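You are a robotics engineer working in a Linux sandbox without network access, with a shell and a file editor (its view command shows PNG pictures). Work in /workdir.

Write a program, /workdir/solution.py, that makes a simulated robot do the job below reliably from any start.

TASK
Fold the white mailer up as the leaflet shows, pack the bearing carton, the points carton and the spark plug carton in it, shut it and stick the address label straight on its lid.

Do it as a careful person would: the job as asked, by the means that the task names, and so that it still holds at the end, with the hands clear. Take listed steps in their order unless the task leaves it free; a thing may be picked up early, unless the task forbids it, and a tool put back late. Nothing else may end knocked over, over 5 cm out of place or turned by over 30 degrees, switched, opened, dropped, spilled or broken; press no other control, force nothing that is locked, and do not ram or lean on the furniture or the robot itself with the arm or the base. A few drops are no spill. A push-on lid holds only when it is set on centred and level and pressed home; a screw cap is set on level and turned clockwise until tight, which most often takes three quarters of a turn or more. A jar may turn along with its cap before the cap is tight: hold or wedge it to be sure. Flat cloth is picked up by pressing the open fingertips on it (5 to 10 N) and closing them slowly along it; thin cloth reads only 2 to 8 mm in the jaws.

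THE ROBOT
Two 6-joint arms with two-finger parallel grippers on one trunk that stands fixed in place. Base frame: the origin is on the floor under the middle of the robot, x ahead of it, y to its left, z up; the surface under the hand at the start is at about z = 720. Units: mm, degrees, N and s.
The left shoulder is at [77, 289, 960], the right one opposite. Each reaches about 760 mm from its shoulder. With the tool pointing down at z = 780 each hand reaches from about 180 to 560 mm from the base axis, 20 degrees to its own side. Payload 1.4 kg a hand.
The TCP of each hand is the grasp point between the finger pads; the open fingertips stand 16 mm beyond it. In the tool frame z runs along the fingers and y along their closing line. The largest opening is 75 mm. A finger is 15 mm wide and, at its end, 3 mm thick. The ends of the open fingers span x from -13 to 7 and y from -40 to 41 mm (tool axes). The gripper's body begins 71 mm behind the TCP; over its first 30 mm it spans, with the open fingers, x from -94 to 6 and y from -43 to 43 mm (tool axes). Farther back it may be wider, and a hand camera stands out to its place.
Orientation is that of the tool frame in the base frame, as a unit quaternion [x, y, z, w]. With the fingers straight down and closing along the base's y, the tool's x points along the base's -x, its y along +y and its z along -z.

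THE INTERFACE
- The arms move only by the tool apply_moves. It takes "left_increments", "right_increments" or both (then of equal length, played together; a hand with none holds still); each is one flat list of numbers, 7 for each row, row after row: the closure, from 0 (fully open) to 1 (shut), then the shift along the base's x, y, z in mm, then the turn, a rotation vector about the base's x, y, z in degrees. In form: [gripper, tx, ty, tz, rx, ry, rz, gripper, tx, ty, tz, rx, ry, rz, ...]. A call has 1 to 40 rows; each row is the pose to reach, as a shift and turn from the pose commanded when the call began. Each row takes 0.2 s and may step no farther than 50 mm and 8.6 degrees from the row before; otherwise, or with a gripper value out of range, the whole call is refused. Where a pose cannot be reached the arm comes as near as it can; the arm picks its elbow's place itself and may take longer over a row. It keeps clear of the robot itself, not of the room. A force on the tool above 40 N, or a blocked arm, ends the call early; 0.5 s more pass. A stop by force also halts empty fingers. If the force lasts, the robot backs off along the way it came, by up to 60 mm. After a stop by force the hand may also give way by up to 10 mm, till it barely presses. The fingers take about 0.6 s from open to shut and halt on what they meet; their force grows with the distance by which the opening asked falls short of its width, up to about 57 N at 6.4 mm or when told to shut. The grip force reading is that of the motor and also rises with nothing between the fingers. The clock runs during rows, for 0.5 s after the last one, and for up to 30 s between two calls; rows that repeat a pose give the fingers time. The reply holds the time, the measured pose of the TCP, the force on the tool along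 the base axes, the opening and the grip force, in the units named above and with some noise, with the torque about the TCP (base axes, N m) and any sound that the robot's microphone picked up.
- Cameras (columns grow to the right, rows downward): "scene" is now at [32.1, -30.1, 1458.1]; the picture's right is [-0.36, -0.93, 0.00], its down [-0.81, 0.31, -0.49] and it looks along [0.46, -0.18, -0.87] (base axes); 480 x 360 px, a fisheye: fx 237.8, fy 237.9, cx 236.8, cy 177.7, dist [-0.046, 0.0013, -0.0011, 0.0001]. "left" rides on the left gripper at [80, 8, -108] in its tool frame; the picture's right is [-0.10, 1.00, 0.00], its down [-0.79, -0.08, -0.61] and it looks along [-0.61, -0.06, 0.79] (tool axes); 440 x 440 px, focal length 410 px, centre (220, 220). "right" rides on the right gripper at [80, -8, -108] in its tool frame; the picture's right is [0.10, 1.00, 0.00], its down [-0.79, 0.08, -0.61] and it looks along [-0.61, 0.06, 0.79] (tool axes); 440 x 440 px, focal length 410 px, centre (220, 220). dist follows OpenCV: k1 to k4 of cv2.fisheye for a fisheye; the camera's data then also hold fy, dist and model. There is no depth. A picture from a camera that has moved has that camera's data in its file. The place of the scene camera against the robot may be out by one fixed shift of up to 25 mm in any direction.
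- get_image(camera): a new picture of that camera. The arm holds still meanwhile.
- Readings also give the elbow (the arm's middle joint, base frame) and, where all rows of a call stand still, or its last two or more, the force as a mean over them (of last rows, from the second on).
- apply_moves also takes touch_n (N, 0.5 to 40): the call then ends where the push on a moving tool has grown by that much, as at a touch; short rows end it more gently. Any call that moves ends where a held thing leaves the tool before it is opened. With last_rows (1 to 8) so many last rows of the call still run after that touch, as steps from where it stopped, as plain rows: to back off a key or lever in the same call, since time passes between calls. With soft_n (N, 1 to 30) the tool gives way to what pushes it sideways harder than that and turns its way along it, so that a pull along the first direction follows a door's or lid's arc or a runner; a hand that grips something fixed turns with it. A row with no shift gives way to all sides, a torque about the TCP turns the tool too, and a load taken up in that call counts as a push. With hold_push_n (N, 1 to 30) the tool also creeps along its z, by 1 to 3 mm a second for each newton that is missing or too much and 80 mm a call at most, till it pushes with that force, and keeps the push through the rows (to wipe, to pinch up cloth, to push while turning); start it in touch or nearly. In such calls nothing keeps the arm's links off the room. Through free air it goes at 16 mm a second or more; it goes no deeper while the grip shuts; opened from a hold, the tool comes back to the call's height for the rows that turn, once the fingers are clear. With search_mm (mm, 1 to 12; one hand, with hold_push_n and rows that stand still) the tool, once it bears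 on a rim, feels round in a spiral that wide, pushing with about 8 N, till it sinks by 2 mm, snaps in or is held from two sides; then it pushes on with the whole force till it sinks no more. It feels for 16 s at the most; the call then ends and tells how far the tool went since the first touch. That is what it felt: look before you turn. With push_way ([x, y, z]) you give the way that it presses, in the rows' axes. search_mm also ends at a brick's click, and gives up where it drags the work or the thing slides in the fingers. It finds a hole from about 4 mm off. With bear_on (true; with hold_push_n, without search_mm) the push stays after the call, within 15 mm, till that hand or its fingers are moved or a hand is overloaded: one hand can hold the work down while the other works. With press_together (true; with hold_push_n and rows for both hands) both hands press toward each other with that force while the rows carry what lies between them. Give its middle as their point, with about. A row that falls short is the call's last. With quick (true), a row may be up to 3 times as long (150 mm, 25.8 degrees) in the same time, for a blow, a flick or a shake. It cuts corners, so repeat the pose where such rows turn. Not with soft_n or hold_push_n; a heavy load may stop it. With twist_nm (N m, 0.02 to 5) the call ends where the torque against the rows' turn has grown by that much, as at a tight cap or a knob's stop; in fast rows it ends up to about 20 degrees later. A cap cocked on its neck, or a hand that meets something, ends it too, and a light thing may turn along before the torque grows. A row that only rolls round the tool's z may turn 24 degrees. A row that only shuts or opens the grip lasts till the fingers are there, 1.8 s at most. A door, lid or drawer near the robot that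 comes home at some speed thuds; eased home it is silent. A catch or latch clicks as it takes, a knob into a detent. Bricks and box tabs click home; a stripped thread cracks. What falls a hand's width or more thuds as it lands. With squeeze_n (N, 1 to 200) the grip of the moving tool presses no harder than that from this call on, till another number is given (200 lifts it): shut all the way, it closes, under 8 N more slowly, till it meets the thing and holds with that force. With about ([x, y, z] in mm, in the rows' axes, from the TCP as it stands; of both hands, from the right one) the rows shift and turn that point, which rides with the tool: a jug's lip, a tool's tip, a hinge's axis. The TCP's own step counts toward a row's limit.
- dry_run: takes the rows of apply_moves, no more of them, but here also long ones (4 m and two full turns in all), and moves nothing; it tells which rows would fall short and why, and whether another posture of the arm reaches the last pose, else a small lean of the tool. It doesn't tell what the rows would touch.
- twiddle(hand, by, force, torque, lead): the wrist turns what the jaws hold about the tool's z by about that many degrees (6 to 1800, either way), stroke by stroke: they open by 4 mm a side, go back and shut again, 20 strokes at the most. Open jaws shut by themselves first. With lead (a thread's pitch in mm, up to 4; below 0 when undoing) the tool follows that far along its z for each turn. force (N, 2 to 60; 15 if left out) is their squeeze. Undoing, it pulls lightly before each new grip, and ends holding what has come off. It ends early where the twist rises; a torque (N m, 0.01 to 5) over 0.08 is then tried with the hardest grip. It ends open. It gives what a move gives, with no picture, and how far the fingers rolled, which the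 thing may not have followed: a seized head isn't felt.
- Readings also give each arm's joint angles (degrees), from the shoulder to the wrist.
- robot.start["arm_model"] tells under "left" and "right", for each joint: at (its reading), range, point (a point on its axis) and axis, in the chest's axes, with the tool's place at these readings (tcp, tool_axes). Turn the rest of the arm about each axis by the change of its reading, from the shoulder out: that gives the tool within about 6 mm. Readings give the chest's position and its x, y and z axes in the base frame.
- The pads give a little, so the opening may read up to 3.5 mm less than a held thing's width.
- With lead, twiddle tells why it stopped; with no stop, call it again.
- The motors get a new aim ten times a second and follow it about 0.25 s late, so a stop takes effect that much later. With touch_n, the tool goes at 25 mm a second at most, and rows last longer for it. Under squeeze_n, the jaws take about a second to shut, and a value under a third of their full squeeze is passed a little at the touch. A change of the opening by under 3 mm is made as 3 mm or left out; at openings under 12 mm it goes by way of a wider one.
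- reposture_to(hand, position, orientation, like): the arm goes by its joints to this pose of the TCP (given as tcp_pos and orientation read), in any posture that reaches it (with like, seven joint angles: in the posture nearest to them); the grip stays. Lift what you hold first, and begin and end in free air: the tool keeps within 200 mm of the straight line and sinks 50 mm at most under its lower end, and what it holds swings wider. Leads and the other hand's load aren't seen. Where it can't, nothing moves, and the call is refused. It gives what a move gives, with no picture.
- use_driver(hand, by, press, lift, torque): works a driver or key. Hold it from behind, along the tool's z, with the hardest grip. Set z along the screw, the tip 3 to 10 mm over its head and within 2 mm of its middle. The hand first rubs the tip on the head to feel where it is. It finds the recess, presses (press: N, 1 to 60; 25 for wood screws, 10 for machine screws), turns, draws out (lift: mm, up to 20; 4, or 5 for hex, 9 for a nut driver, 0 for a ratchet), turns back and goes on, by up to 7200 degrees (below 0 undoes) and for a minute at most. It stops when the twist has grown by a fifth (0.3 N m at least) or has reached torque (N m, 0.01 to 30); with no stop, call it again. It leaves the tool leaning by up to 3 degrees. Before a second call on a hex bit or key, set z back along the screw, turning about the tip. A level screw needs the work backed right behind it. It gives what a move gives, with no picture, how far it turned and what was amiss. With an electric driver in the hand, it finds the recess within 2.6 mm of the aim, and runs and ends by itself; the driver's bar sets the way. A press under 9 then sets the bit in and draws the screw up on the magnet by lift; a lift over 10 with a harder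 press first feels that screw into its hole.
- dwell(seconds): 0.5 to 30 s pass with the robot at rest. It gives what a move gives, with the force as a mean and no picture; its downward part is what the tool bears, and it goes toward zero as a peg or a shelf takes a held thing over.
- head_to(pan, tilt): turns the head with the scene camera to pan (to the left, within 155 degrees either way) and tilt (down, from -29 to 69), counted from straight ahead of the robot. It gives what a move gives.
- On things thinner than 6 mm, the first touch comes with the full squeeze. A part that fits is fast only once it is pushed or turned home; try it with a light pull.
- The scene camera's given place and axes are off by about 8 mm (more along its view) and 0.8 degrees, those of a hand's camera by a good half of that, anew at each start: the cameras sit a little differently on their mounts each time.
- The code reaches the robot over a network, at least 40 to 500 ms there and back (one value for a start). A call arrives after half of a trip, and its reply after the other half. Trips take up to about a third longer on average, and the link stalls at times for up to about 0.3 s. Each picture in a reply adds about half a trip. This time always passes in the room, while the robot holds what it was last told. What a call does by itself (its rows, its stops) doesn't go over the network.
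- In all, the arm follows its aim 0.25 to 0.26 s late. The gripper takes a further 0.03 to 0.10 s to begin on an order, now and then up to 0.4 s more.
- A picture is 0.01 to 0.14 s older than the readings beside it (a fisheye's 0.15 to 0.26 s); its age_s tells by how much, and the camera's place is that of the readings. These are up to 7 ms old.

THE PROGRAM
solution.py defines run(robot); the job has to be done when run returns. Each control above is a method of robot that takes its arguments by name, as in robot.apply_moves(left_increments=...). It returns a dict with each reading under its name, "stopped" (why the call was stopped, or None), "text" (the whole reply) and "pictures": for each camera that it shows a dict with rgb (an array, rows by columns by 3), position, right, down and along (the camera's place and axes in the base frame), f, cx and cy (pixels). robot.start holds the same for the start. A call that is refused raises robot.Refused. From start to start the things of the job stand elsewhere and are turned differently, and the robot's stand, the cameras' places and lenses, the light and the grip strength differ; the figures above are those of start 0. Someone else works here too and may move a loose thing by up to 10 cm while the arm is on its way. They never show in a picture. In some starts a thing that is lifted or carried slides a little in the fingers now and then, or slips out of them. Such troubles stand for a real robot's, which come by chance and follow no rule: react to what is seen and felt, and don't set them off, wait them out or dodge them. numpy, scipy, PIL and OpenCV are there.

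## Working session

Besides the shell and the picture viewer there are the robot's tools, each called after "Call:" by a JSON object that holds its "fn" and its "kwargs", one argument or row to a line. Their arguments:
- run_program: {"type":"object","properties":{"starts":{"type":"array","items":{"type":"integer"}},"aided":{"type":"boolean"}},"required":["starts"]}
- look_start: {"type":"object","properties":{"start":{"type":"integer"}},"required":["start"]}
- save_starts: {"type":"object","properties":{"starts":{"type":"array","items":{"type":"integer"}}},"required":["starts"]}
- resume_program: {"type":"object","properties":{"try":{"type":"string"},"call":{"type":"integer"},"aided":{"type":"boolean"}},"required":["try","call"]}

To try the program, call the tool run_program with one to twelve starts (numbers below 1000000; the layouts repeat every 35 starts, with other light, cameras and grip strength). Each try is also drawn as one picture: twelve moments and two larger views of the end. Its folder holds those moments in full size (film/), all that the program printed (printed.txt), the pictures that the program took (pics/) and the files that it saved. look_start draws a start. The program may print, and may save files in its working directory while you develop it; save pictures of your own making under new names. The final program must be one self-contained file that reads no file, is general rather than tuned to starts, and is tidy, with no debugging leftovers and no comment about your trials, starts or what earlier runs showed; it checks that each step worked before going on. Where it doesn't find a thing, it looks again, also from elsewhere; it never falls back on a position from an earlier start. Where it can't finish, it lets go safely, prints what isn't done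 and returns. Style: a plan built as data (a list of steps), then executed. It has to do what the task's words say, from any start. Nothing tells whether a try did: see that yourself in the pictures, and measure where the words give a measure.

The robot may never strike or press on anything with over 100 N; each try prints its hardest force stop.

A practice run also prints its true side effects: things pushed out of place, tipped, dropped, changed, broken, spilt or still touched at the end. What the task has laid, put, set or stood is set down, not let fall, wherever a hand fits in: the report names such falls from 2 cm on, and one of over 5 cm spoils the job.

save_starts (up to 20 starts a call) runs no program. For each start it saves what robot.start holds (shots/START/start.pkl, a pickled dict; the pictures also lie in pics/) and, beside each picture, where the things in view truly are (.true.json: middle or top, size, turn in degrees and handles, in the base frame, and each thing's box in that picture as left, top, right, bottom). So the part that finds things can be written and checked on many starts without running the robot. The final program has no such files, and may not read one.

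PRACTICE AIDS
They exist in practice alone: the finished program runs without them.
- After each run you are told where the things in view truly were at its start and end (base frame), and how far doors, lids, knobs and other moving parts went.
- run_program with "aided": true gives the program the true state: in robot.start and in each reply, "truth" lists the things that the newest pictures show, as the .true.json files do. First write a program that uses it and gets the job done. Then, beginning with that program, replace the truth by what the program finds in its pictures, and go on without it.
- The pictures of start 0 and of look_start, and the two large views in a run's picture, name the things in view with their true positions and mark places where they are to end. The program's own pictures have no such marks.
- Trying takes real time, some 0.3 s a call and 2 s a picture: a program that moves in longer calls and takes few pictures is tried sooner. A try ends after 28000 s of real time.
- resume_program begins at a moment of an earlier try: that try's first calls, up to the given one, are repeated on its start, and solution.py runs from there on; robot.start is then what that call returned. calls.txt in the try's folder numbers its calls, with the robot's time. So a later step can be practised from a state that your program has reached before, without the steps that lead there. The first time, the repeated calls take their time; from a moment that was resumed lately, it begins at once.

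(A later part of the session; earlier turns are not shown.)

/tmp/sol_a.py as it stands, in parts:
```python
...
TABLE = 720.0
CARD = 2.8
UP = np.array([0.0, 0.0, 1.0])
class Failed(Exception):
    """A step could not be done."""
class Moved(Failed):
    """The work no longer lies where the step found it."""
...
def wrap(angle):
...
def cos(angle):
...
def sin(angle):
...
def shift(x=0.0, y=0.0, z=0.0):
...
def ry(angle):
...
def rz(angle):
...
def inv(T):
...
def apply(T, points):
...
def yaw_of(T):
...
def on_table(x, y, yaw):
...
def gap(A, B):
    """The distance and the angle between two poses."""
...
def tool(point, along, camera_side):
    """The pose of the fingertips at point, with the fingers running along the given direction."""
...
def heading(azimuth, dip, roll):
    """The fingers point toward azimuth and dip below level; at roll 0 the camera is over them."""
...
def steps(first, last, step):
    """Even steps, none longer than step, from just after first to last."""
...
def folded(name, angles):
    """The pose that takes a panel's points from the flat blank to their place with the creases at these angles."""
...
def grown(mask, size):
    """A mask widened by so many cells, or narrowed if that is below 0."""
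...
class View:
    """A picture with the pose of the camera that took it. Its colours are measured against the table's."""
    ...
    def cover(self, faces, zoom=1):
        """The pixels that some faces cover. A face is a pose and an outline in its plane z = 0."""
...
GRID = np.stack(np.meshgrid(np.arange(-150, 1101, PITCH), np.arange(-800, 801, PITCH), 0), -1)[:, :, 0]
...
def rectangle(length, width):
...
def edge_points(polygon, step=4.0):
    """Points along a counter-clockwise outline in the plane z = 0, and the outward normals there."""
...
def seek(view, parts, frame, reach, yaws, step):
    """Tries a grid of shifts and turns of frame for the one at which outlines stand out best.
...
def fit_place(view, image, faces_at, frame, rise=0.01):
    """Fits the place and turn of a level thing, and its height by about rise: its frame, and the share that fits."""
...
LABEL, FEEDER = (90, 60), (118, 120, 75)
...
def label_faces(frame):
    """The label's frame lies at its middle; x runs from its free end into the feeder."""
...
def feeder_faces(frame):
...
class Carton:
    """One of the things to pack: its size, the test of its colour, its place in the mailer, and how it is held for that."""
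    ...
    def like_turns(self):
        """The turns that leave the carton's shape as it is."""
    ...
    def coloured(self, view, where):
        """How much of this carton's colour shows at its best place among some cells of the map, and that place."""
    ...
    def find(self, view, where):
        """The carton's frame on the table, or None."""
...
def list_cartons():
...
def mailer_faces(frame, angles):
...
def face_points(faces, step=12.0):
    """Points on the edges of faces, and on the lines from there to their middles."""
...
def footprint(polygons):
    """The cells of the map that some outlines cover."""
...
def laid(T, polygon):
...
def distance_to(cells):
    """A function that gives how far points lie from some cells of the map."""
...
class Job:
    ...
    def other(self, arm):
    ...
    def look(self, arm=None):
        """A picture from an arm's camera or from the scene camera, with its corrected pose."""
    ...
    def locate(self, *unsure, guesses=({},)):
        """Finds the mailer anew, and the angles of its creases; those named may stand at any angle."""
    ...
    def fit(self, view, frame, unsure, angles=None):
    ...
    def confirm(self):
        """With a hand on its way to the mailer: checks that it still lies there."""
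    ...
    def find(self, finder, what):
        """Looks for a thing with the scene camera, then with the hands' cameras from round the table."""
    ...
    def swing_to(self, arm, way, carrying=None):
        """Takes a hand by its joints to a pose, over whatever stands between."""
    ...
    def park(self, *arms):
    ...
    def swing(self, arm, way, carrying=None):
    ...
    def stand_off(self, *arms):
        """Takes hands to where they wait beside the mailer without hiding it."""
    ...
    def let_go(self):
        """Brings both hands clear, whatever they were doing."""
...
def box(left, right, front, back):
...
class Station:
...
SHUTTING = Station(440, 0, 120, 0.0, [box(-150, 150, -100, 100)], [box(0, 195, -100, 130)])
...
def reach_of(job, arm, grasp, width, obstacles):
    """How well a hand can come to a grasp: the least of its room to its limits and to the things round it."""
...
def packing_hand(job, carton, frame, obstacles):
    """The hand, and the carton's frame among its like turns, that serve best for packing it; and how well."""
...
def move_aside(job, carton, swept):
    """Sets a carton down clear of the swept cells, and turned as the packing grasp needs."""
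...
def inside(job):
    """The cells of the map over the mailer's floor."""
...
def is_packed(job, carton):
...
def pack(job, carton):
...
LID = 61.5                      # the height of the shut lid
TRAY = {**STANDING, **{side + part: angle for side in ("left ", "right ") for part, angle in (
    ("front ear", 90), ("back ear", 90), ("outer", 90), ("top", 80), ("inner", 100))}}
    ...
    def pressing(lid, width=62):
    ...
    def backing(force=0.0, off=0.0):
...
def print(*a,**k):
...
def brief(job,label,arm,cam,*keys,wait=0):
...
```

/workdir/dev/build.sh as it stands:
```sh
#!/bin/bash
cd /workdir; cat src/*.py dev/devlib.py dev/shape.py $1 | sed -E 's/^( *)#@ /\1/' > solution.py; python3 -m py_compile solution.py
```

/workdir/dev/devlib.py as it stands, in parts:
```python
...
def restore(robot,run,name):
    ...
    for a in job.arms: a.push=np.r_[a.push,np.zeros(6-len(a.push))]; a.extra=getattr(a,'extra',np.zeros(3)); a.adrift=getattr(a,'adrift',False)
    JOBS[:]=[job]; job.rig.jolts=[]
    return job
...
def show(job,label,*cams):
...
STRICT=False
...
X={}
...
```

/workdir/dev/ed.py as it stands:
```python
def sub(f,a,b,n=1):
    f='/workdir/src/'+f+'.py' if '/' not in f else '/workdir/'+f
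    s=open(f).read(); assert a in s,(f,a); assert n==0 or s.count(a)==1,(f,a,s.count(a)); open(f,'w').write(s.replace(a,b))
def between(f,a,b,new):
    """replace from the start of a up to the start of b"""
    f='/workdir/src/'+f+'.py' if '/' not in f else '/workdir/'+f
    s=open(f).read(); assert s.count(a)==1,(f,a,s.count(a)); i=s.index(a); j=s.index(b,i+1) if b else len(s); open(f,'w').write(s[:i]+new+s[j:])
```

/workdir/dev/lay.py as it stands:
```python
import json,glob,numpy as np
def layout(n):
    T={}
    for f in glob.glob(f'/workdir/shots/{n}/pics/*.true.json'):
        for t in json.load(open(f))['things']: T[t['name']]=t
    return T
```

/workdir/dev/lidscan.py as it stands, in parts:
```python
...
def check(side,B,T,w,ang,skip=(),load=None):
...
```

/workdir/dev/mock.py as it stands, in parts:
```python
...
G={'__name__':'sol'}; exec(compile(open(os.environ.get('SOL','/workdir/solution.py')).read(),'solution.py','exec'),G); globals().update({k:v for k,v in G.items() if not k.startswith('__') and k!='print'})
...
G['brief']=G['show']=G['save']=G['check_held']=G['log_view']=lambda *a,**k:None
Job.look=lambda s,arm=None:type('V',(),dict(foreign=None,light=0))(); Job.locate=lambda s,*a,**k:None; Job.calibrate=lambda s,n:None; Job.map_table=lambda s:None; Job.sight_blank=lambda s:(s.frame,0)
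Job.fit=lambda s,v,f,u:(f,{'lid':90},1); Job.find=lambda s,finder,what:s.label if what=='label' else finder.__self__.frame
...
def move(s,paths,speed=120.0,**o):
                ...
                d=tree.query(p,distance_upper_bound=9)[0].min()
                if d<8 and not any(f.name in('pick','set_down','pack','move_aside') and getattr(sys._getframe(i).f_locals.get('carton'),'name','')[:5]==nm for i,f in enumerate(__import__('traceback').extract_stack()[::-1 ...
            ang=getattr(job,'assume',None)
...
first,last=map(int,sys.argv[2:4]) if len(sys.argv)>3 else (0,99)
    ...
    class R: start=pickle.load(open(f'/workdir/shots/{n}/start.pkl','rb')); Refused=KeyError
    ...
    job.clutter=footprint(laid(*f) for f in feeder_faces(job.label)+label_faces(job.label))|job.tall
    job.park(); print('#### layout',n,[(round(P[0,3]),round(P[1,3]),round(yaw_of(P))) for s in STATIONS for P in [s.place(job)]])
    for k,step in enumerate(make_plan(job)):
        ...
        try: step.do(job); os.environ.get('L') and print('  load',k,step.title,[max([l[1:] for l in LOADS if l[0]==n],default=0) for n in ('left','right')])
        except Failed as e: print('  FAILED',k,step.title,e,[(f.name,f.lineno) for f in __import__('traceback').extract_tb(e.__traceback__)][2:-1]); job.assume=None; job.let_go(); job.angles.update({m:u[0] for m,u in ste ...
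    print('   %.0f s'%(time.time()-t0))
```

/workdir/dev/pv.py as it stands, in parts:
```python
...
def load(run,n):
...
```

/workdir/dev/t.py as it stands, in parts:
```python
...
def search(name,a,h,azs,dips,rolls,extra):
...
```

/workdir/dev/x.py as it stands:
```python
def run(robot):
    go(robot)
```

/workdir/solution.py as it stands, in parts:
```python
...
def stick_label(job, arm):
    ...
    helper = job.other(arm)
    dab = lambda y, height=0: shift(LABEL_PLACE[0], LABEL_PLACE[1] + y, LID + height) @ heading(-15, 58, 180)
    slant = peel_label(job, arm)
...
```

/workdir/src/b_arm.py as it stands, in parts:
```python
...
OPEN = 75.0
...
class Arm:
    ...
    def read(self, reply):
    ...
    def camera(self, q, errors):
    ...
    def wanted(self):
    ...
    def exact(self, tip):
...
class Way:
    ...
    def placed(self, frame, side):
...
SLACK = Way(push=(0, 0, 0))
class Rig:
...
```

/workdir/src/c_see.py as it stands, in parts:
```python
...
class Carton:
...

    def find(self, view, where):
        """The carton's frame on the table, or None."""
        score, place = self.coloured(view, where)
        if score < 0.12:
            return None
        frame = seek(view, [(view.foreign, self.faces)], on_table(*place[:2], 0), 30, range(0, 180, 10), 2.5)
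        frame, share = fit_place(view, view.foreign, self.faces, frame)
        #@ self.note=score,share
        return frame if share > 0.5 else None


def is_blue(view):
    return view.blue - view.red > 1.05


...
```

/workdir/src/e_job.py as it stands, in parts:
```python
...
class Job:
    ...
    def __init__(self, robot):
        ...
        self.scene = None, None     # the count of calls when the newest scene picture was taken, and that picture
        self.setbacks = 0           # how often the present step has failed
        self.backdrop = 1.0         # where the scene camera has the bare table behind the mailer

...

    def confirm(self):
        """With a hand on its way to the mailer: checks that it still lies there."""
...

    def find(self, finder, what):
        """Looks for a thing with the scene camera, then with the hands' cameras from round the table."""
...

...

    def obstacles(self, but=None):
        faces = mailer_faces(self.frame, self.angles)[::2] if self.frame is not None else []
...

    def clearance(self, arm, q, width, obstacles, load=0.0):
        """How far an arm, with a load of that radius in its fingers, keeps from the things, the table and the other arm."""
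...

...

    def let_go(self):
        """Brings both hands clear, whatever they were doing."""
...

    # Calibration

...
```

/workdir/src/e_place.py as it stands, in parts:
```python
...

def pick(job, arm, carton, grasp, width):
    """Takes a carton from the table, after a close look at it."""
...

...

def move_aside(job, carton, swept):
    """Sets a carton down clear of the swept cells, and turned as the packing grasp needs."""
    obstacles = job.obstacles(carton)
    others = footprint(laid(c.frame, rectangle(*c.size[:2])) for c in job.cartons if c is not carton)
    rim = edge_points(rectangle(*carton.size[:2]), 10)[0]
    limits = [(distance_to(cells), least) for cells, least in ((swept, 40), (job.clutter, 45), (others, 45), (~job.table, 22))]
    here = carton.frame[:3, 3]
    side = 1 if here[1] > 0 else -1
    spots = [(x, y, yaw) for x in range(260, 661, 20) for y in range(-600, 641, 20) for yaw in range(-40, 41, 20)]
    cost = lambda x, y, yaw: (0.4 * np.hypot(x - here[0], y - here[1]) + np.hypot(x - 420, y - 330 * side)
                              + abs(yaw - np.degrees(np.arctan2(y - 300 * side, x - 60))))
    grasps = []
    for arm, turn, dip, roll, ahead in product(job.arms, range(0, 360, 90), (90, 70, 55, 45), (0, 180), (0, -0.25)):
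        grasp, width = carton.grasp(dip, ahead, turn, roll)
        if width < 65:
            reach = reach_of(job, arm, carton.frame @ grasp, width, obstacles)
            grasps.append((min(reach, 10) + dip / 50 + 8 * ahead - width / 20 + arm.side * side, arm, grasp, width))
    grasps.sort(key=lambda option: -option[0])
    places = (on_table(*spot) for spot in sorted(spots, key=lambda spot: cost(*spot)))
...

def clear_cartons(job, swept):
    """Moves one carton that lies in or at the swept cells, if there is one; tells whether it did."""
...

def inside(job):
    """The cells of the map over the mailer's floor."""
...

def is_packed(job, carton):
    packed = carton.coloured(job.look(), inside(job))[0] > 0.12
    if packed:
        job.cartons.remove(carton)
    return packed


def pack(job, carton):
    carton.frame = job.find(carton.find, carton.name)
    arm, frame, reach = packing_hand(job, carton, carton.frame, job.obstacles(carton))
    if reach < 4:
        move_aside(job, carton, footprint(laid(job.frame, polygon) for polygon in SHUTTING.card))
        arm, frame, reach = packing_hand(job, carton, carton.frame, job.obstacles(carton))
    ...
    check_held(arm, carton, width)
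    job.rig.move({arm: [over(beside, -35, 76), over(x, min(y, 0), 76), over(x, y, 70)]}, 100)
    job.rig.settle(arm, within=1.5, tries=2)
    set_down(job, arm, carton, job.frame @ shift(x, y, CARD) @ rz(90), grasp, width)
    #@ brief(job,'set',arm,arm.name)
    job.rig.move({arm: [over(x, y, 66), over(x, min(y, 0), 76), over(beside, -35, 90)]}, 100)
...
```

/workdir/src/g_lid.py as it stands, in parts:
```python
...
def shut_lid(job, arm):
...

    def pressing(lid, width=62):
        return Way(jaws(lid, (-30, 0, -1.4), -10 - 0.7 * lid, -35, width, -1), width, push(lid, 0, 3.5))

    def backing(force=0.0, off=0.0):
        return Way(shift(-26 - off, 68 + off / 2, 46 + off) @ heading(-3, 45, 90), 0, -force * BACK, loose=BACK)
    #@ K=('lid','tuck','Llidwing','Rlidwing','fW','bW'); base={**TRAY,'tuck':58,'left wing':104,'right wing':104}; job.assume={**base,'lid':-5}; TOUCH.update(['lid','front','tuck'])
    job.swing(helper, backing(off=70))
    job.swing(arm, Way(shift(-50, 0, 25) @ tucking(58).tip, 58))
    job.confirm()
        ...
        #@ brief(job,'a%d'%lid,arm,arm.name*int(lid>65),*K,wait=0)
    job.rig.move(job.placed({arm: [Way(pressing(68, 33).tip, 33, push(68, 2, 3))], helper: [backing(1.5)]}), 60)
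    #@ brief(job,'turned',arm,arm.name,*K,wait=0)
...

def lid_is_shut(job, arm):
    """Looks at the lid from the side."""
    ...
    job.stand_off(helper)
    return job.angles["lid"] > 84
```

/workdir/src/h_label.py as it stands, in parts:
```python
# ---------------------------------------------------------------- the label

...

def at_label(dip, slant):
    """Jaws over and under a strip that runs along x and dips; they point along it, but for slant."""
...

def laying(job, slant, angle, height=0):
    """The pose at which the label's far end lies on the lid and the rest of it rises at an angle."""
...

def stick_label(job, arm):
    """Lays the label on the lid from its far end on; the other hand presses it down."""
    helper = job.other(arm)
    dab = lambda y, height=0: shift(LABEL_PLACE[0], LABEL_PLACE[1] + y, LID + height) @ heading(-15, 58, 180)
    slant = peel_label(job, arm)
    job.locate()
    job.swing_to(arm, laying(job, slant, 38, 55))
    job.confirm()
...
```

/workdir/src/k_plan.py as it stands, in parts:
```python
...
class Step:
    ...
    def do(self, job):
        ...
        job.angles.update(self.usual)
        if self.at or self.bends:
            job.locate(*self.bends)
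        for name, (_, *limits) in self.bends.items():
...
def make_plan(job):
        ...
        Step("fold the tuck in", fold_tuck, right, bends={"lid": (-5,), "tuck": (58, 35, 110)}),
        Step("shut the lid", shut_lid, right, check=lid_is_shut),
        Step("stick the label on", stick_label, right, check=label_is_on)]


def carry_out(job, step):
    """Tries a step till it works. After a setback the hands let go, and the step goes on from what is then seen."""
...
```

View /workdir/v/a.png

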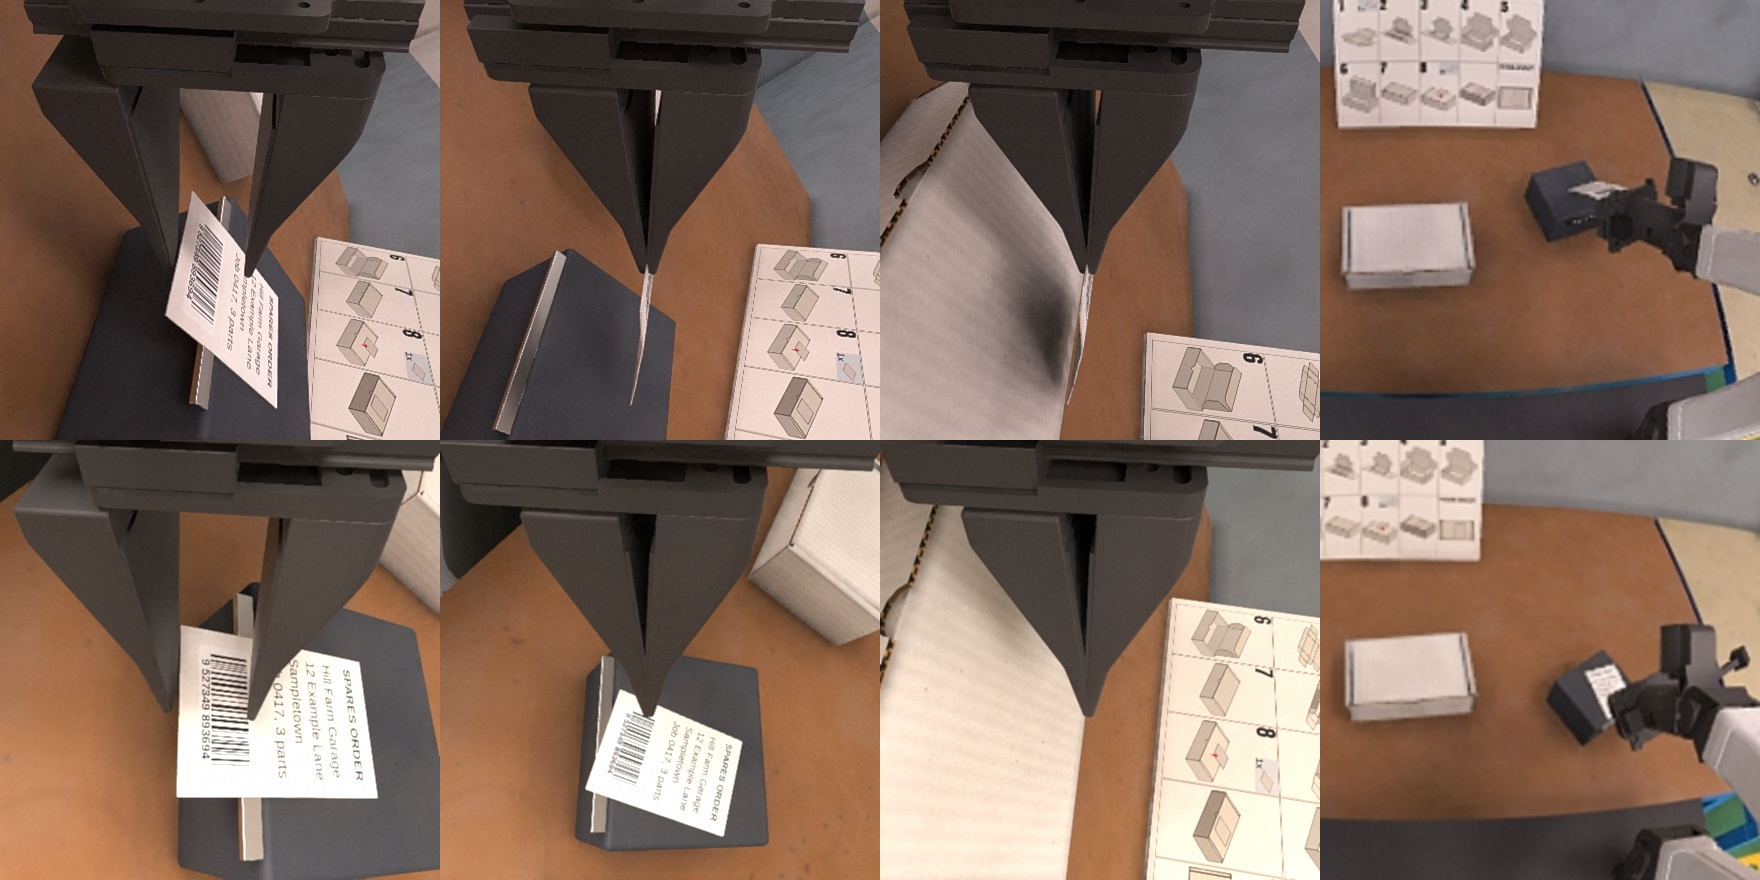

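```bash
cd /workdir/dev; cp -r ../src /tmp/src_before_$(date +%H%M); python3 - <<'E'
from ed import *
between('h_label','def at_label','def stick_label','''def at_label(dip, slant, camera):
    """Jaws over and under a strip that runs along x and dips; they point along it, but for slant. With camera 1, the
    camera is on their right."""
    return ry(dip) @ tool((0, 0, 0), (cos(slant), sin(slant), 0), (0, -camera, 0))


def laying(job, hold, angle, height=0):
    """The pose at which the label's far end lies on the lid and the rest of it rises at an angle."""
    free, dip = LABEL[0] - PINCHED - 4, np.interp(hold[0], (15, 30), (28, 34))
    far_end = job.frame @ shift(LABEL_PLACE[0], LABEL_PLACE[1] + LABEL[0] / 2, LID) @ rz(90)
    return far_end @ shift(-free * cos(angle), 0, free * sin(angle) + height) @ at_label(dip, *hold)


def peel_label(job, arm):
    """Takes the label by its free end and peels it off the feeder. Gives the hold: the fingers' slant, the camera's side."""
    def path(label, dip, slant, camera):
        pose = lambda x, y, z, more=0: label @ shift(PINCHED - LABEL[0] / 2 + x, y, z) @ at_label(dip + more, slant, camera)
        return ([pose(-back * cos(slant), -back * sin(slant), up) for back, up in ((42, 28), (22, 5), (0, 0))]
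                + [pose(ahead, 0, up, more) for ahead, up, more in PEEL])

    def merit(dip, slant, camera):
        room = arm.room(*path(job.label, dip, slant, camera), *(laying(job, (slant, camera), *p) for p in ((5, 0), (38, 30))))
        return min(room, 6) - abs(dip - 30) / 4 - abs(slant - 5) / 20 + camera

    job.label = job.find(find_label, "label")
    dip, *hold = max(product((25, 30, 35), range(-20, 61, 5), (1, -1)), key=lambda choice: merit(*choice))
    job.swing_to(arm, Way(path(job.label, dip, *hold)[0], OPEN))
    job.rig.settle(arm)
    view = job.look(arm)
    light = np.minimum(view.light / 2.2, 1)
    seen, share = max((fit_place(view, light, label_faces, seek(
        view, [(light, label_faces)], shift(z=z) @ job.label, 14, (-4, 0, 4), 2.0), 6.0) for z in (-6, 0, 6)), key=lambda fit: fit[1])
    #@ print('   label',dip,hold,round(merit(dip,*hold),1),(seen-job.label)[:3,3],round(yaw_of(seen)-yaw_of(job.label),1),round(share,2))
    if share < 0.6:
        raise Moved("the label isn't where it was")
    _, before, grasp, *peel = path(seen, dip, *hold)
    job.rig.move({arm: [Way(before, 30)]}, 60)
    job.rig.settle(arm)
    job.rig.move({arm: [grasp]}, 30)
    job.rig.settle(arm)
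    #@ brief(job,'at label',arm,arm.name)
    job.rig.grip(arm, 0)
    job.rig.move({arm: peel}, 30)
    if is_white(job.look(arm), label_faces(seen)):
        raise Failed("the label is still on the feeder")
    return hold


def is_white(view, faces):
    """Whether much of what is seen in the place of some faces is white."""
    place = view.cover(faces) * view.free
    #@ print('   white',round(float((place * (view.card > 0.5)).sum()/max(place.sum(),1)),2),place.sum())
    return (place * (view.card > 0.5)).sum() > 0.4 * place.sum()


''')
s=open('/workdir/src/h_label.py').read()
a,b=s.split('def stick_label')
b=b.replace('slant = peel_label','hold = peel_label').replace('laying(job, slant,','laying(job, hold,')
open('/workdir/src/h_label.py','w').write(a+'def stick_label'+b)

between('g_lid','    def pressing(lid, width=62):','    def backing','''    def pressing(lid, width=66):
        return Way(jaws(lid, (-30, 0, -1.4), -10 - 0.7 * lid, -35, width, -1), width, -3.5 * UP)

''')
between('g_lid','    job.rig.move(job.placed({arm: [Way(pressing(68, 33).tip','def lid_is_shut','''    job.rig.move(job.placed({arm: [Way(pressing(68, 33).tip, 33, push(68, 2, 3))], helper: [backing(1.0)]}), 60)
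    job.move(helper, Way(shift(0, 14) @ backing().tip, push=(0, 0, 0)), backing(off=70))
    #@ brief(job,'turned',arm,arm.name,*K,wait=0)
    for lid in (70, 74, 78, 83, 88, 90):
        #@ job.assume={**base,'lid':lid,'tuck':np.interp(lid,(70,90),(104,90))}
        job.follow(arm, pressing(lid), most=2, speed=50)
        #@ brief(job,'p%d'%lid,arm,arm.name*int(lid==78),*K,wait=0)
        if (arm.tip - arm.wanted)[2, 3] > 12:
            break
    job.move(arm, SLACK, shift(z=80) @ pressing(lid).tip, speed=40)
    job.angles.update(lid=lid - 5, tuck=95)
    job.stand_off(arm, helper)


def press_lid(job, arm):
    """Presses the lid, with the tuck in, right down and gives its creases time to set."""
    on_lid = lambda lid, height=0: shift(*apply(folded("lid", {**TRAY, "lid": lid}), (-24, 218, 0)) + height * UP) @ heading(0, 75, 180)
    start = min(job.angles["lid"] - 6, 84)
    job.swing(arm, Way(on_lid(start, 40), 0))
    job.confirm()
    job.move(arm, on_lid(start, 40), on_lid(start))
    job.rig.settle(arm, tries=2)
    job.follow(arm, *[Way(on_lid(lid), push=-4 * UP, loose=UP) for lid in steps(start, 90, 5)], most=2, speed=40)
    job.move(arm, Way(push=-10 * UP))
    job.rig.wait(8)
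    #@ brief(job,'home',arm,'','lid','tuck')
    job.move(arm, SLACK, on_lid(90, 60), speed=50)
    job.angles.update(lid=90, tuck=90)
    job.stand_off(arm)


''')
between('g_lid','def lid_is_shut','# ------' if False else '    job.locate()\n    job.swing(helper, Way(shift(-150','''def lid_is_down(least, job, arm):
    """Looks at the lid from the side; tells whether it has come down to an angle."""
    helper = job.other(arm)
''')
sub('g_lid','return job.angles["lid"] > 84','return job.angles["lid"] > least')
sub('k_plan','''        Step("shut the lid", shut_lid, right, check=lid_is_shut),
''','''        Step("shut the lid", shut_lid, right, check=partial(lid_is_down, 62)),
        Step("press the lid home", press_lid, right, check=partial(lid_is_down, 84)),
''')
E
grep -n "partial" ../src/*.py; cd ..; python3 - <<'E'
import sys; sys.path.insert(0,'dev')
from pv import *
for run,n,f in (('103_start24',1608,'s_1632_peeled_right'),('103_start23',0,'s_1677_peeled_right')):
    im=cv2.imread(f'runs/{run}/{f}.png')[...,::-1]
    v=View(dict(position=(0,0,0),right=(1,0,0),down=(0,1,0),along=(0,0,1),f=410,cx=220,cy=220,rgb=im))
    print(np.percentile(v.card,[5,50,80,90,99]),v.card[100,300],v.light[100,300],v.card[130,230],v.light[130,230])
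E
```

```text
../src/a_geom.py:8:from functools import partial
../src/f_fold.py:18:    pose = partial(leaning, lean)
../src/k_plan.py:68:        Step("shut the lid", shut_lid, right, check=partial(lid_is_down, 62)),
../src/k_plan.py:69:        Step("press the lid home", press_lid, right, check=partial(lid_is_down, 84)),
[-0.   0.2  0.6  0.8  1. ] 0.33358938 0.6449956 0.51383734 1.0954134
[-0.   0.1  0.4  0.9  1.4] 0.16813764 0.63838786 1.4054978 2.4026651
```

```bash
cd /workdir/dev; python3 - <<'E'
from ed import *
between('h_label','def is_white','def stick_label','''def is_white(view, faces):
    """Whether much of what is seen in the place of some faces is white."""
    place, white = view.cover(faces) * view.free, (view.blue - view.red > 0.4) & (view.light > 1.3)
    #@ print('   white',round(float((place * white).sum()/max(place.sum(),1)),2),place.sum())
    return (place * white).sum() > 0.4 * place.sum()


''')
sub('g_lid','''    job.locate()
    job.swing(helper, Way(shift(-150''','''    job.locate(guesses=[{**TRAY, "left wing": 103, "right wing": 103, "lid": lid, "tuck": tuck}
                        for lid, tuck in ((0, 58), (40, 65), (72, 102), (90, 90))])
    job.swing(helper, Way(shift(-150''')
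sub('g_lid','''    job.angles.update(lid=lid - 5, tuck=95)
''','''    job.angles.update(lid=85, tuck=95)
''')
sub('g_lid','''    job.swing(helper, backing(off=70))
    job.swing(arm, Way(shift(-50''','''    if job.setbacks and job.angles["lid"] > 20:
        raise Failed("the lid has sprung back half way, and the tuck isn't in")
    job.swing(helper, backing(off=70))
    job.swing(arm, Way(shift(-50''')

# cartons
between('c_see','    def find(self, view, where):','def is_blue','''    def find(self, view, where):
        """The carton's frame on the table, or None."""
        score, place = self.coloured(view, where)
        return self.find_at(view, on_table(*place[:2], 0), max(self.size) / 2 + 8, range(0, 180, 10)) if score > 0.12 else None

    def find_at(self, view, frame, reach, yaws, rise=0.01):
        """The carton's frame if it lies within some reach and turn of the given one, or None."""
        frame, share = fit_place(view, view.foreign, self.faces, seek(view, [(view.foreign, self.faces)], frame, reach, yaws, 2.5), rise)
        place = view.cover(self.faces(frame)) * view.free
        #@ self.note=round(share,2),round(float((place * self.colour(view)).sum()/max(place.sum(),1)),2)
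        return frame if share > 0.5 and (place * self.colour(view)).sum() > 0.1 * place.sum() else None


''')
between('e_place','def pick(job','def move_aside','''def close_look(job, arm, carton, grasp):
    """The carton's frame as the hand sees it: on its way to the grasp or, where things are in that view, from above."""
    view = copy(job.survey.tips[arm][0])
    things = job.things(carton)

    def hidden(pose):
        q, room = arm.exact(pose)
        view.pose = arm.camera(q, arm.errors)
        own = view.cover(carton.faces(carton.frame))
        return max((own & grown(view.cover(things), 6)).sum() / max(own.sum(), 1), 0.08) + (room < 3)

    above = [shift(*carton.frame[:3, 3] + 105 * UP) @ heading(azimuth, dip, 180) @ shift(10)
             for dip in (90, 105, 75) for azimuth in sorted(range(-90, 91, 30), key=abs)]
    job.swing_to(arm, Way(min([carton.frame @ grasp @ shift(z=-70)] + above, key=hidden), OPEN))
    job.rig.settle(arm, within=1.5, tries=2)
    view = job.look(arm)
    view.free = view.free * ~grown(view.cover(things), 3)
    seen = carton.find_at(view, carton.frame, 30, range(-24, 25, 6), 5.0)
    #@ if not globals().get('MOCK'): print('   close look [%d]'%job.rig.robot.n,carton.name,seen is not None and ((seen-carton.frame)[:3,3],round(wrap(yaw_of(seen)-yaw_of(carton.frame)),1)),carton.note,'hid %.2f'%hidden(carton.frame @ grasp @ shift(z=-70)))
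    if seen is None or max(np.divide(gap(seen, carton.frame), (28, 22))) > 1:
        raise Moved("the %s isn't where it was" % carton.name)
    return seen


def pick(job, arm, carton, grasp, width):
    """Takes a carton from the table, after a close look at it."""
    seen = close_look(job, arm, carton, grasp)
    if gap(arm.wanted, carton.frame @ grasp @ shift(z=-70))[0] > 5:
        job.swing_to(arm, seen @ grasp @ shift(z=-70))
    job.rig.move({arm: [Way(seen @ grasp @ shift(z=-35), min(width + 24, OPEN))]})
    job.rig.settle(arm)
    job.rig.move({arm: [seen @ grasp]}, 60)
    job.rig.settle(arm, tries=2)
    for squeeze in (11, 14, 17):
        #@ squeeze+=X.get('more',0)
        job.rig.grip(arm, 0, squeeze)
        job.rig.wait()
        #@ print('   gripped',squeeze,arm.opening,arm.grip_force)
        if arm.grip_force > 8:
            break
    check_held(arm, carton, width)
    job.held = arm, carton, grasp, width
    job.rig.move({arm: [shift(z=22) @ seen @ grasp]}, 60)


def check_held(arm, carton, width):
    if not width - 6 < arm.opening < width + 3:
        raise Failed("the %s isn't in the fingers" % carton.name)


def set_down(job, frame, leeway=8):
    """Sets the held carton down at frame, or on what lies up to leeway higher."""
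    arm, carton, grasp, width = job.held
    job.rig.move({arm: [shift(z=7) @ frame @ grasp]}, 60)
    job.rig.wait()
    if (arm.tip - arm.wanted)[2, 3] < 6:
        job.rig.settle(arm)
    check_held(arm, carton, width)
    job.rig.move({arm: [shift(z=-2.5) @ frame @ grasp]}, 30)
    #@ print('   set down',(arm.tip - arm.wanted)[:3, 3])
    if (arm.tip - arm.wanted)[2, 3] > leeway:
        raise Failed("the %s doesn't get down" % carton.name)
    job.rig.grip(arm, width + 7)
    carton.frame, job.held = frame, None


def put_down(job, frame):
    """Carries the held carton low over the table to frame, and leaves it there."""
    arm, carton, grasp, width = job.held
    job.swing_to(arm, shift(z=22) @ frame @ grasp, carton)
    set_down(job, frame)
    job.rig.move({arm: [Way(width=min(width + 24, OPEN)), shift(z=50) @ frame @ grasp]})


def free_places(job, carton, swept):
    """Frames for a carton, the handiest first, that are clear of the swept cells and suit the packing grasp."""
    obstacles = job.obstacles(carton)
    others = footprint(laid(c.frame, rectangle(*c.size[:2])) for c in job.cartons if c is not carton)
    rim = edge_points(rectangle(*carton.size[:2]), 10)[0]
    limits = [(distance_to(cells), least) for cells, least in ((swept, 40), (job.clutter, 45), (others, 45), (~job.table, 22))]
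    here = carton.frame[:3, 3]
    side = 1 if here[1] > 0 else -1
    spots = [(x, y, yaw) for x in range(260, 661, 20) for y in range(-600, 641, 20) for yaw in range(-40, 41, 20)]
    cost = lambda x, y, yaw: (0.4 * np.hypot(x - here[0], y - here[1]) + np.hypot(x - 420, y - 330 * side)
                              + abs(yaw - np.degrees(np.arctan2(y - 300 * side, x - 60))))
    places = (on_table(*spot) for spot in sorted(spots, key=lambda spot: cost(*spot)))
    places = (T for T in places if all(room(apply(T, rim)).min() > least for room, least in limits))
    places = islice((T for T in places if packing_hand(job, carton, T, obstacles)[2] > 8), 12)
    return [place @ rz(turn) for place in places for turn in carton.like_turns()]


def round_mailer(job):
    return footprint(laid(job.frame, polygon) for polygon in SHUTTING.card)


def put_back(job):
    """After a setback: sets the carton that is in the fingers down on the table again."""
    arm, carton, grasp, width = job.held
    check_held(arm, carton, width)
    job.rig.move({arm: [shift(z=max(TABLE + 90 - arm.wanted[2, 3], 0)) @ arm.wanted]}, 60)
    job.locate()
    obstacles = job.obstacles(carton)
    for place in free_places(job, carton, round_mailer(job) | footprint(laid(*face) for face in mailer_faces(job.frame, job.angles))):
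        if reach_of(job, arm, place @ grasp, width, obstacles) > 5:
            return put_down(job, place)


''')
between('e_place','def move_aside','def clear_cartons','''def move_aside(job, carton, swept):
    """Sets a carton down clear of the swept cells, and turned as the packing grasp needs."""
    obstacles, side, grasps = job.obstacles(carton), np.sign(carton.frame[1, 3]), []
    for arm, turn, dip, roll, ahead in product(job.arms, range(0, 360, 90), (90, 70, 55, 45), (0, 180), (0, -0.25)):
        grasp, width = carton.grasp(dip, ahead, turn, roll)
        if width < 65:
            reach = reach_of(job, arm, carton.frame @ grasp, width, obstacles)
            grasps.append((min(reach, 10) + dip / 50 + 8 * ahead - width / 20 + arm.side * side, arm, grasp, width))
    grasps.sort(key=lambda option: -option[0])
    for (_, arm, grasp, width), place in product(grasps[:12], free_places(job, carton, swept)):
        if reach_of(job, arm, place @ grasp, width, obstacles) > 5:
            #@ print('   aside',carton.name,carton.frame[:2,3],round(yaw_of(carton.frame)),'->',place[:2,3],round(yaw_of(place)),arm.name,round(_),width)
            pick(job, arm, carton, grasp, width)
            return put_down(job, place)
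    raise Failed("there is no free place for the " + carton.name)


''')
between('e_place','def inside(job)','def pack(job','''def is_packed(job, carton):
    job.locate()
    packed = carton.coloured(job.look(), footprint([laid(job.frame, box(-85, 85, -55, 55))]))[0] > 0.12
    if packed:
        job.cartons.remove(carton)
    return packed


''')
sub('e_place','move_aside(job, carton, footprint(laid(job.frame, polygon) for polygon in SHUTTING.card))','move_aside(job, carton, round_mailer(job))')
between('e_place','''    job.rig.move({arm: [over(beside, -35, 76), over(x''',"    #@ brief(job,'set'",'''    job.rig.move({arm: [over(beside, -35, 76), over(x, min(y, 0), 76)]}, 100)
    job.confirm(keep=6)
    job.rig.move({arm: [over(x, y, 70)]}, 100)
    job.rig.settle(arm, within=1.5, tries=2)
    set_down(job, job.frame @ shift(x, y, CARD) @ rz(90), 30)
''')
between('e_job','    def confirm(self):','    def find(self','''    def confirm(self, keep=0):
        """With a hand on its way to the mailer: checks that it still lies there. A change under keep is put down to
        the hand in the picture."""
        before = self.frame
        self.locate()
        if max(np.divide(gap(before, self.frame), (15, 6))) > 1:
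            raise Moved("the mailer has been moved")
        if gap(before, self.frame)[0] < keep:
            self.frame = before

''')
between('e_job','    def obstacles(self','    def clearance','''    def things(self, but=None):
        """The faces of the mailer, the feeder and the cartons on the table."""
        faces = mailer_faces(self.frame, self.angles)[::2] if self.frame is not None else []
        if self.label is not None:
            faces += feeder_faces(self.label) + label_faces(self.label)
        for carton in self.cartons:
            faces += carton.faces(carton.frame) if carton is not but and carton.frame is not None else []
        return faces

    def obstacles(self, but=None):
        faces, rim = self.things(but), GRID[self.tall & ~grown(self.tall, -1)][::3]
        return cKDTree(np.vstack([rim + (0.15 * z, 0, TABLE + z) for z in range(10, 300, 30)] + ([face_points(faces)] if faces else [[UP]])))

''')
between('e_job','    def let_go(self):','    # Calibration','''    def relax(self):
        """Takes the push off both hands, and leaves them where they are."""
        for arm in self.arms:
            arm.goal, arm.push, arm.extra = arm.q.copy(), np.zeros(6), np.zeros(3)
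            self.rig.move({arm: [SLACK]})

''')
sub('e_job','''        self.setbacks = 0 ''','''        self.held = None            # the hand, the carton in it, the grasp and the carton's width there
        self.setbacks = 0 ''')
between('k_plan','def carry_out','def run(robot)','''def let_go(job):
    """Brings both hands clear, whatever they were doing. A carton in the fingers is set down first."""
    acts = [job.relax] + [partial(put_back, job)] * bool(job.held)
    for arm in sorted(job.arms, key=lambda arm: -arm.wanted[2, 3]):
        acts += [lambda arm=arm: job.rig.grip(arm, min(arm.opening + 16, OPEN)), partial(job.draw_back, arm, 70, speed=50),
                 partial(job.park, arm)]
    for act in acts:
        try:
            act()
        except (Failed, job.rig.robot.Refused):
            for arm in job.arms:
                arm.goal = arm.q.copy()
    job.held = None


def carry_out(job, step):
    """Tries a step till it works. After a setback the hands let go, and the step goes on from what is then seen."""
    before, disturbed = {name: job.angles.get(name, 0.0) for name in step.bends}, False
    for job.setbacks in range(step.tries):
        try:
            if disturbed and step.bends:
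                job.locate(*step.bends, guesses=(before, step.usual))
            if not (disturbed and step.check and step.check(job, *step.arguments)):
                step.do(job)
            return True
        except (Failed, job.rig.robot.Refused) as trouble:
            print("Trouble as I tried to %s: %s." % (step.title, trouble))
            #@ if not globals().get('MOCK'): show(job,'trouble','scene','left','right')
            #@ if STRICT and not isinstance(trouble,Moved) and not re.search('slipped|in the fingers',str(trouble)): return False
            disturbed = disturbed or not isinstance(trouble, Moved)
            let_go(job)
    return False


''')
sub('k_plan','''        if self.at or self.bends:
            job.locate(*self.bends)''','''        if self.bends:
            job.locate(*self.bends)''')
s=open('devlib.py').read().replace("JOBS[:]=[job]; job.rig.jolts=[]","JOBS[:]=[job]; job.rig.jolts=[]; job.held=None"); open('devlib.py','w').write(s)
s=open('mock.py').read().replace("job.let_go()","let_go(job)").replace("Job.look=lambda s,arm=None:type('V',(),dict(foreign=None,light=0))()","Job.look=lambda s,arm=None:type('V',(),dict(foreign=None,light=0,free=1,cover=lambda s,f:np.zeros((9,9))))(); G['is_white']=lambda *a:False; Carton.find_at=lambda s,v,f,*a:f").replace("    job.park(); print('#### layout'","    job.survey.tips={a:(View(R.start['pictures'][a.name]),0) for a in job.arms}\n    job.park(); print('#### layout'").replace("f.name in('pick','set_down','pack','move_aside')","f.name in('pick','set_down','pack','move_aside','put_down')")
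open('mock.py','w').write(s)
E
cd ..; grep -n "let_go\|locate(" src/f_fold.py; dev/build.sh dev/x.py; time V=1 python3 -u dev/mock.py 26,23 13 21
```

```text
#### layout 26 [(416, 20, -90), (415, 10, -90), (395, 110, -87), (440, 0, -90)]
  == 13 pack the bearing carton
    shove left [440.   0.] -90
   gripped 11 75.0 0.2
   gripped 14 0 0.2
   gripped 17 0 0.2
   set down [0. 0. 0.]
    do2360/pack1605: [l beari 4]
  == 14 pack the points carton
   aside points carton [ 340. -420.] -20 -> [ 340. -460.] -40 right 11 40
   gripped 11 64.0 0.1
   gripped 14 0 0.1
   gripped 17 0 0.1
   set down [0. 0. 0.]
   gripped 11 75.0 0.1
   gripped 14 0 0.1
   gripped 17 0 0.1
   set down [0. 0. 0.]
    do2360/pack1605: [r point 4]
  == 15 pack the spark plug carton
   gripped 11 48.0 0.2
   gripped 14 0 0.2
   gripped 17 0 0.2
    do2360/pack1596: [l spark 6]
   set down [0. 0. 0.]
    do2360/pack1605: [l spark 4]
  == 16 fold the left wing in
    fold_wing2116/hold_side2046:  BLOCK 5 r 12.0
    fold_wing2123/release2050:  BLOCK 7 r 10.0
  == 17 fold the right wing in
    fold_wing2116/hold_side2046:  BLOCK 5 l 12.0
    fold_wing2123/release2050:  BLOCK 7 l 10.0
  == 18 fold the tuck in
    fold_tuck2131/hold_side2046:  BLOCK 5 l 12.0
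    turn_flap2079:  BLOCK 1 r 2.6
    fold_tuck2135/release2050:  BLOCK 7 l 10.0
  == 19 shut the lid
  == 20 press the lid home
  == 21 stick the label on
   label 30 [15, -1] 4.5 [ 0.  0. -6.] 0.0 1
    do2360/stick_lab2297/peel_labe2276: [r feeder 6]
    do2360/stick_lab2297/peel_labe2280: [r feeder 7]
    do2360/stick_lab2310: MIX 20 plate/plate 3/5 cmd 19 plate/plate
   12 s
#### layout 23 [(416, 50, -86), (415, 10, -90), (395, 130, -86), (440, 0, -90)]
  == 13 pack the bearing carton
    shove left [440.   0.] -90
   gripped 11 75.0 0.1
   gripped 14 0 0.1
   gripped 17 0 0.1
   set down [0. 0. 0.]
    do2360/pack1605: [l beari 4]
  == 14 pack the points carton
   aside points carton [ 340. -420.] -20 -> [ 440. -460.] -20 right 11 40
   gripped 11 64.0 0.1
   gripped 14 0 0.1
   gripped 17 0 0.1
   set down [0. 0. 0.]
   gripped 11 75.0 0.1
   gripped 14 0 0.1
   gripped 17 0 0.1
   set down [0. 0. 0.]
    do2360/pack1605: [r point 4]
  == 15 pack the spark plug carton
   gripped 11 48.0 0.1
   gripped 14 0 0.1
   gripped 17 0 0.1
    do2360/pack1596: [l spark 6]
   set down [0. 0. 0.]
    do2360/pack1605: [l spark 4]
  == 16 fold the left wing in
    fold_wing2116/hold_side2046:  BLOCK 5 r 12.0
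    fold_wing2123/release2050:  BLOCK 7 r 10.0
  == 17 fold the right wing in
    fold_wing2116/hold_side2046:  BLOCK 5 l 12.0
    fold_wing2123/release2050:  BLOCK 7 l 10.0
  == 18 fold the tuck in
    fold_tuck2131/hold_side2046:  BLOCK 5 l 12.0
    turn_flap2079:  BLOCK 1 r 2.6
    fold_tuck2135/release2050:  BLOCK 7 l 10.0
  == 19 shut the lid
  == 20 press the lid home
  == 21 stick the label on
   label 30 [35, -1] 3.1 [ 0.  0. -6.] 0.0 1
    do2360/stick_lab2297/peel_labe2276: [r feeder 5]
    do2360/stick_lab2297/peel_labe2280: [r feeder 6]
    do2360/stick_lab2308: MIX 30 plate/plate 6/7
    do2360/stick_lab2310: MIX 15 plate/plate 2/5 cmd 13 plate/plate
    do2360/stick_lab2315: cmd 24 plate/plate
   12 s
real	0m24.902s
user	0m25.022s
sys	0m0.055s
```

```bash
cd /workdir/dev; python3 - <<'E'
from ed import *
sub('k_plan','''        if self.bends:
            job.locate(*self.bends)''','''        if self.at or self.bends:
            job.locate(*self.bends)''')
E
cd ..; cat /tmp/scan.sh; for v in "-15, 58" "-30, 58" "-15, 48" "-25, 50"; do sed -E "s/heading\(-15, 58, 180\)/heading($v, 180)/" solution.py > /tmp/s.py; echo "=== $v"; SOL=/tmp/s.py N=12 V=1 python3 -u dev/mock.py 23,11,10,2,24 21 21 | grep -v "feeder\| s$\|==\|####"; done
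```

```text
#!/bin/bash
# scan.sh name layouts first last 'sed expr'
sed -E "$5" /workdir/solution.py > /tmp/sol_$1.py
echo "== $1: $5"; SOL=/tmp/sol_$1.py V=${V:-1} python3 -u /workdir/dev/mock.py $2 $3 $4 2>&1 | grep -E "${G:-MIX|cmd|lean|BLOCK|FAIL|Error}" | cut -c1-${W:-150}
=== -15, 58
   label 30 [35, -1] 3.1 [ 0.  0. -6.] 0.0 1
    do2360/stick_lab2308: MIX 30 plate/plate 6/7
    do2360/stick_lab2310: MIX 15 plate/plate 2/5 cmd 13 plate/plate
    do2360/stick_lab2315: cmd 24 plate/plate
   label 30 [30, -1] 3.8 [ 0.  0. -6.] 0.0 1
    do2360/stick_lab2308: MIX 28 plate/plate 6/7
    do2360/stick_lab2310: MIX 13 plate/plate 3/5 cmd 10 plate/plate
    do2360/stick_lab2315: cmd 23 plate/plate
   label 35 [60, -1] -4.5 [ 0.  0. -6.] 0.0 1
   label 30 [15, -1] 4.5 [ 0.  0. -6.] 0.0 1
    do2360/stick_lab2310: MIX 20 plate/plate 3/5 cmd 19 plate/plate
   label 30 [5, 1] 7.0 [ 0.  0. -6.] 0.0 1
    do2360/stick_lab2310: MIX 25 plate/plate 4/5
    do2360/stick_lab2316:  lean right 5
=== -30, 58
   label 30 [35, -1] 3.1 [ 0.  0. -6.] 0.0 1
    do2360/stick_lab2310: MIX 25 plate/plate 2/5 cmd 23 plate/plate
   label 30 [30, -1] 3.8 [ 0.  0. -6.] 0.0 1
    do2360/stick_lab2310: MIX 21 plate/plate 2/5 cmd 19 plate/plate
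   label 35 [60, -1] -4.5 [ 0.  0. -6.] 0.0 1
   label 30 [15, -1] 4.5 [ 0.  0. -6.] 0.0 1
    do2360/stick_lab2310: MIX 19 plate/plate 3/5 cmd 18 plate/plate
   label 30 [5, 1] 7.0 [ 0.  0. -6.] 0.0 1
    do2360/stick_lab2310: MIX 20 plate/plate 3/5 cmd 20 plate/plate
    do2360/stick_lab2316:  lean right 5
=== -15, 48
   label 30 [35, -1] 3.1 [ 0.  0. -6.] 0.0 1
   label 30 [30, -1] 3.8 [ 0.  0. -6.] 0.0 1
   label 35 [60, -1] -4.5 [ 0.  0. -6.] 0.0 1
   label 30 [15, -1] 4.5 [ 0.  0. -6.] 0.0 1
    do2360/stick_lab2310: MIX 30 plate/plate 4/5
   label 30 [5, 1] 7.0 [ 0.  0. -6.] 0.0 1
    do2360/stick_lab2310: MIX 29 plate/plate 4/5
    do2360/stick_lab2316:  lean right 5
=== -25, 50
   label 30 [35, -1] 3.1 [ 0.  0. -6.] 0.0 1
   label 30 [30, -1] 3.8 [ 0.  0. -6.] 0.0 1
   label 35 [60, -1] -4.5 [ 0.  0. -6.] 0.0 1
   label 30 [15, -1] 4.5 [ 0.  0. -6.] 0.0 1
   label 30 [5, 1] 7.0 [ 0.  0. -6.] 0.0 1
    do2360/stick_lab2310: MIX 28 plate/plate 4/5
    do2360/stick_lab2316:  lean right 5
```

```bash
cd /workdir; sed -i 's/heading(-15, 58, 180)/heading(-20, 49, 180)/' src/h_label.py; dev/build.sh dev/x.py; cat > dev/closetest.py <<'E'
import sys; sys.path.insert(0,'/workdir/dev')
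from pv import *
import os
rng=np.random.default_rng(0); out=[]
for f in sorted(glob.glob('/workdir/runs/%s_*/v_*_[lr]*.pkl'%sys.argv[1])):
    d=pickle.load(open(f,'rb'))
    for c,turn in zip(list_cartons(),(0,90,0)):
        t=d['truth'].get(c.name)
        if not t or t['centre'][2]>740: continue
        p=apply(inv(d['pose']),t['centre'])
        if not(abs(p[0])<45 and -40<p[1]<75 and 160<p[2]<245): continue
        run=f.split('/')[3]; n=f.split('_')[-2]; v,d=load(run,n); T=on_table(*t['centre'][:2],t['yaw']+turn)
        things=mailer_faces(d['frame'],d['angles'])[::2]
        from lay import layout
        L=layout(int(run.split('start')[1])%35); lt=d['truth'].get('address label') or L.get('address label')
        if lt: lab=shift(z=75)@on_table(*lt['centre'][:2],lt['yaw']+90); things+=feeder_faces(lab)+label_faces(lab)
        for o,tt in zip(list_cartons(),(0,90,0)):
            u=d['truth'].get(o.name)
            if u and o.name!=c.name: things+=o.faces(on_table(*u['centre'][:2],u['yaw']+tt))
        own=v.cover(c.faces(T)); hid=(own&grown(v.cover(things),6)).sum()/own.sum()
        v.free=v.free*~grown(v.cover(things),3); res=[]
        for k in range(2):
            s=c.find_at(v,shift(*rng.uniform(-10,10,2))@T@rz(rng.uniform(-12,12)),30,range(-24,25,6),5.0)
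            res.append(None if s is None else np.r_[(s-T)[:3,3],wrap(yaw_of(s)-yaw_of(T))].round(1))
        print(run,n,c.name[:5],'hid %.2f'%hid,*res,c.note)
E
python3 dev/closetest.py "10[23]"
```

```text
(no output)
```

```bash
cd /workdir; ls -d runs/10*; ls runs/103_start26 | grep "^v_" | tail -12 | tr '\n' ' '; grep -n "close look" runs/103_start24/out.txt; python3 - <<'E'
import pickle,glob
for f in sorted(glob.glob('/workdir/runs/103_start24/v_*_[lr]*.pkl'))[-12:]:
    d=pickle.load(open(f,'rb')); print(f[-18:],d['pose'][:3,3].round(),[(k[:6],t['centre']) for k,t in d['truth'].items() if 'carton' in k])
E
```

```text
runs/100_start4
runs/101_start2
runs/102_start15
runs/103_start10
runs/103_start22
runs/103_start23
runs/103_start24
runs/103_start26
runs/103_start28
runs/103_start29
runs/103_start30
runs/103_start31
runs/103_start32
runs/103_start33
runs/103_start34
v_0997_scene.pkl v_1019_scene.pkl v_1022_scene.pkl v_1028_right.pkl v_1044_scene.pkl v_1050_right.pkl v_1066_scene.pkl v_1073_right.pkl v_1089_scene.pkl v_1096_right.pkl v_1112_scene.pkl v_1116_right.pkl 20:   close look bearing carton [-2.  -2.1  1.5] 1.7 (np.float32(0.6749309), np.float64(0.8833333333333333))
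168:   close look points carton [-2.3  3.2  2.5] -0.0 (np.float32(0.51383215), np.float64(0.9838709677419355))
222:   close look bearing carton [1.3 0.1 1.3] 6.7 (np.float32(0.8239139), np.float64(0.9180327868852459))
231:   close look points carton [-3.5  2.2  0.2] -0.7 (np.float32(0.66133815), np.float64(1.0))
240:   close look spark plug carton [ -5.8 -48.7   3.3] -2.4 (np.float32(0.5474983), np.float64(0.5757575757575758))
244:   close look spark plug carton [-2.4 -2.3  2.5] -2.8 (np.float32(0.55114776), np.float64(0.927536231884058))
24/v_0396_left.pkl [330. 177. 931.] [('points', [296.0, -258.0, 730.0])]
24/v_0435_left.pkl [239. 179. 906.] [('bearin', [396.0, 387.0, 729.0]), ('points', [296.0, -258.0, 730.0]), ('spark ', [305.0, 411.0, 732.0])]
24/v_0473_left.pkl [467. 177. 875.] [('bearin', [396.0, 387.0, 729.0]), ('points', [296.0, -258.0, 730.0]), ('spark ', [305.0, 411.0, 732.0])]
24/v_0511_left.pkl [482. 261. 861.] [('bearin', [396.0, 387.0, 729.0]), ('spark ', [305.0, 411.0, 732.0])]
4/v_0844_right.pkl [ 249. -333.  932.] [('bearin', [396.0, 387.0, 729.0]), ('points', [296.0, -258.0, 730.0]), ('spark ', [305.0, 411.0, 732.0])]
24/v_1138_left.pkl [199. 341. 821.] [('bearin', [396.0, 387.0, 729.0]), ('points', [365.0, -334.0, 730.0]), ('spark ', [305.0, 411.0, 732.0])]
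4/v_1186_right.pkl [ 209. -355.  878.] [('bearin', [470.0, 29.0, 732.0]), ('points', [365.0, -334.0, 730.0]), ('spark ', [305.0, 411.0, 732.0])]
24/v_1239_left.pkl [297. 228. 856.] [('bearin', [470.0, 29.0, 732.0]), ('points', [419.0, 28.0, 733.0]), ('spark ', [305.0, 411.0, 732.0])]
24/v_1262_left.pkl [297. 227. 855.] [('bearin', [470.0, 29.0, 732.0]), ('points', [419.0, 28.0, 733.0]), ('spark ', [305.0, 411.0, 732.0])]
24/v_1593_left.pkl [431. 248. 958.] []
4/v_1608_right.pkl [ 341. -450.  890.] []
4/v_1705_right.pkl [299. -42. 987.] []
```

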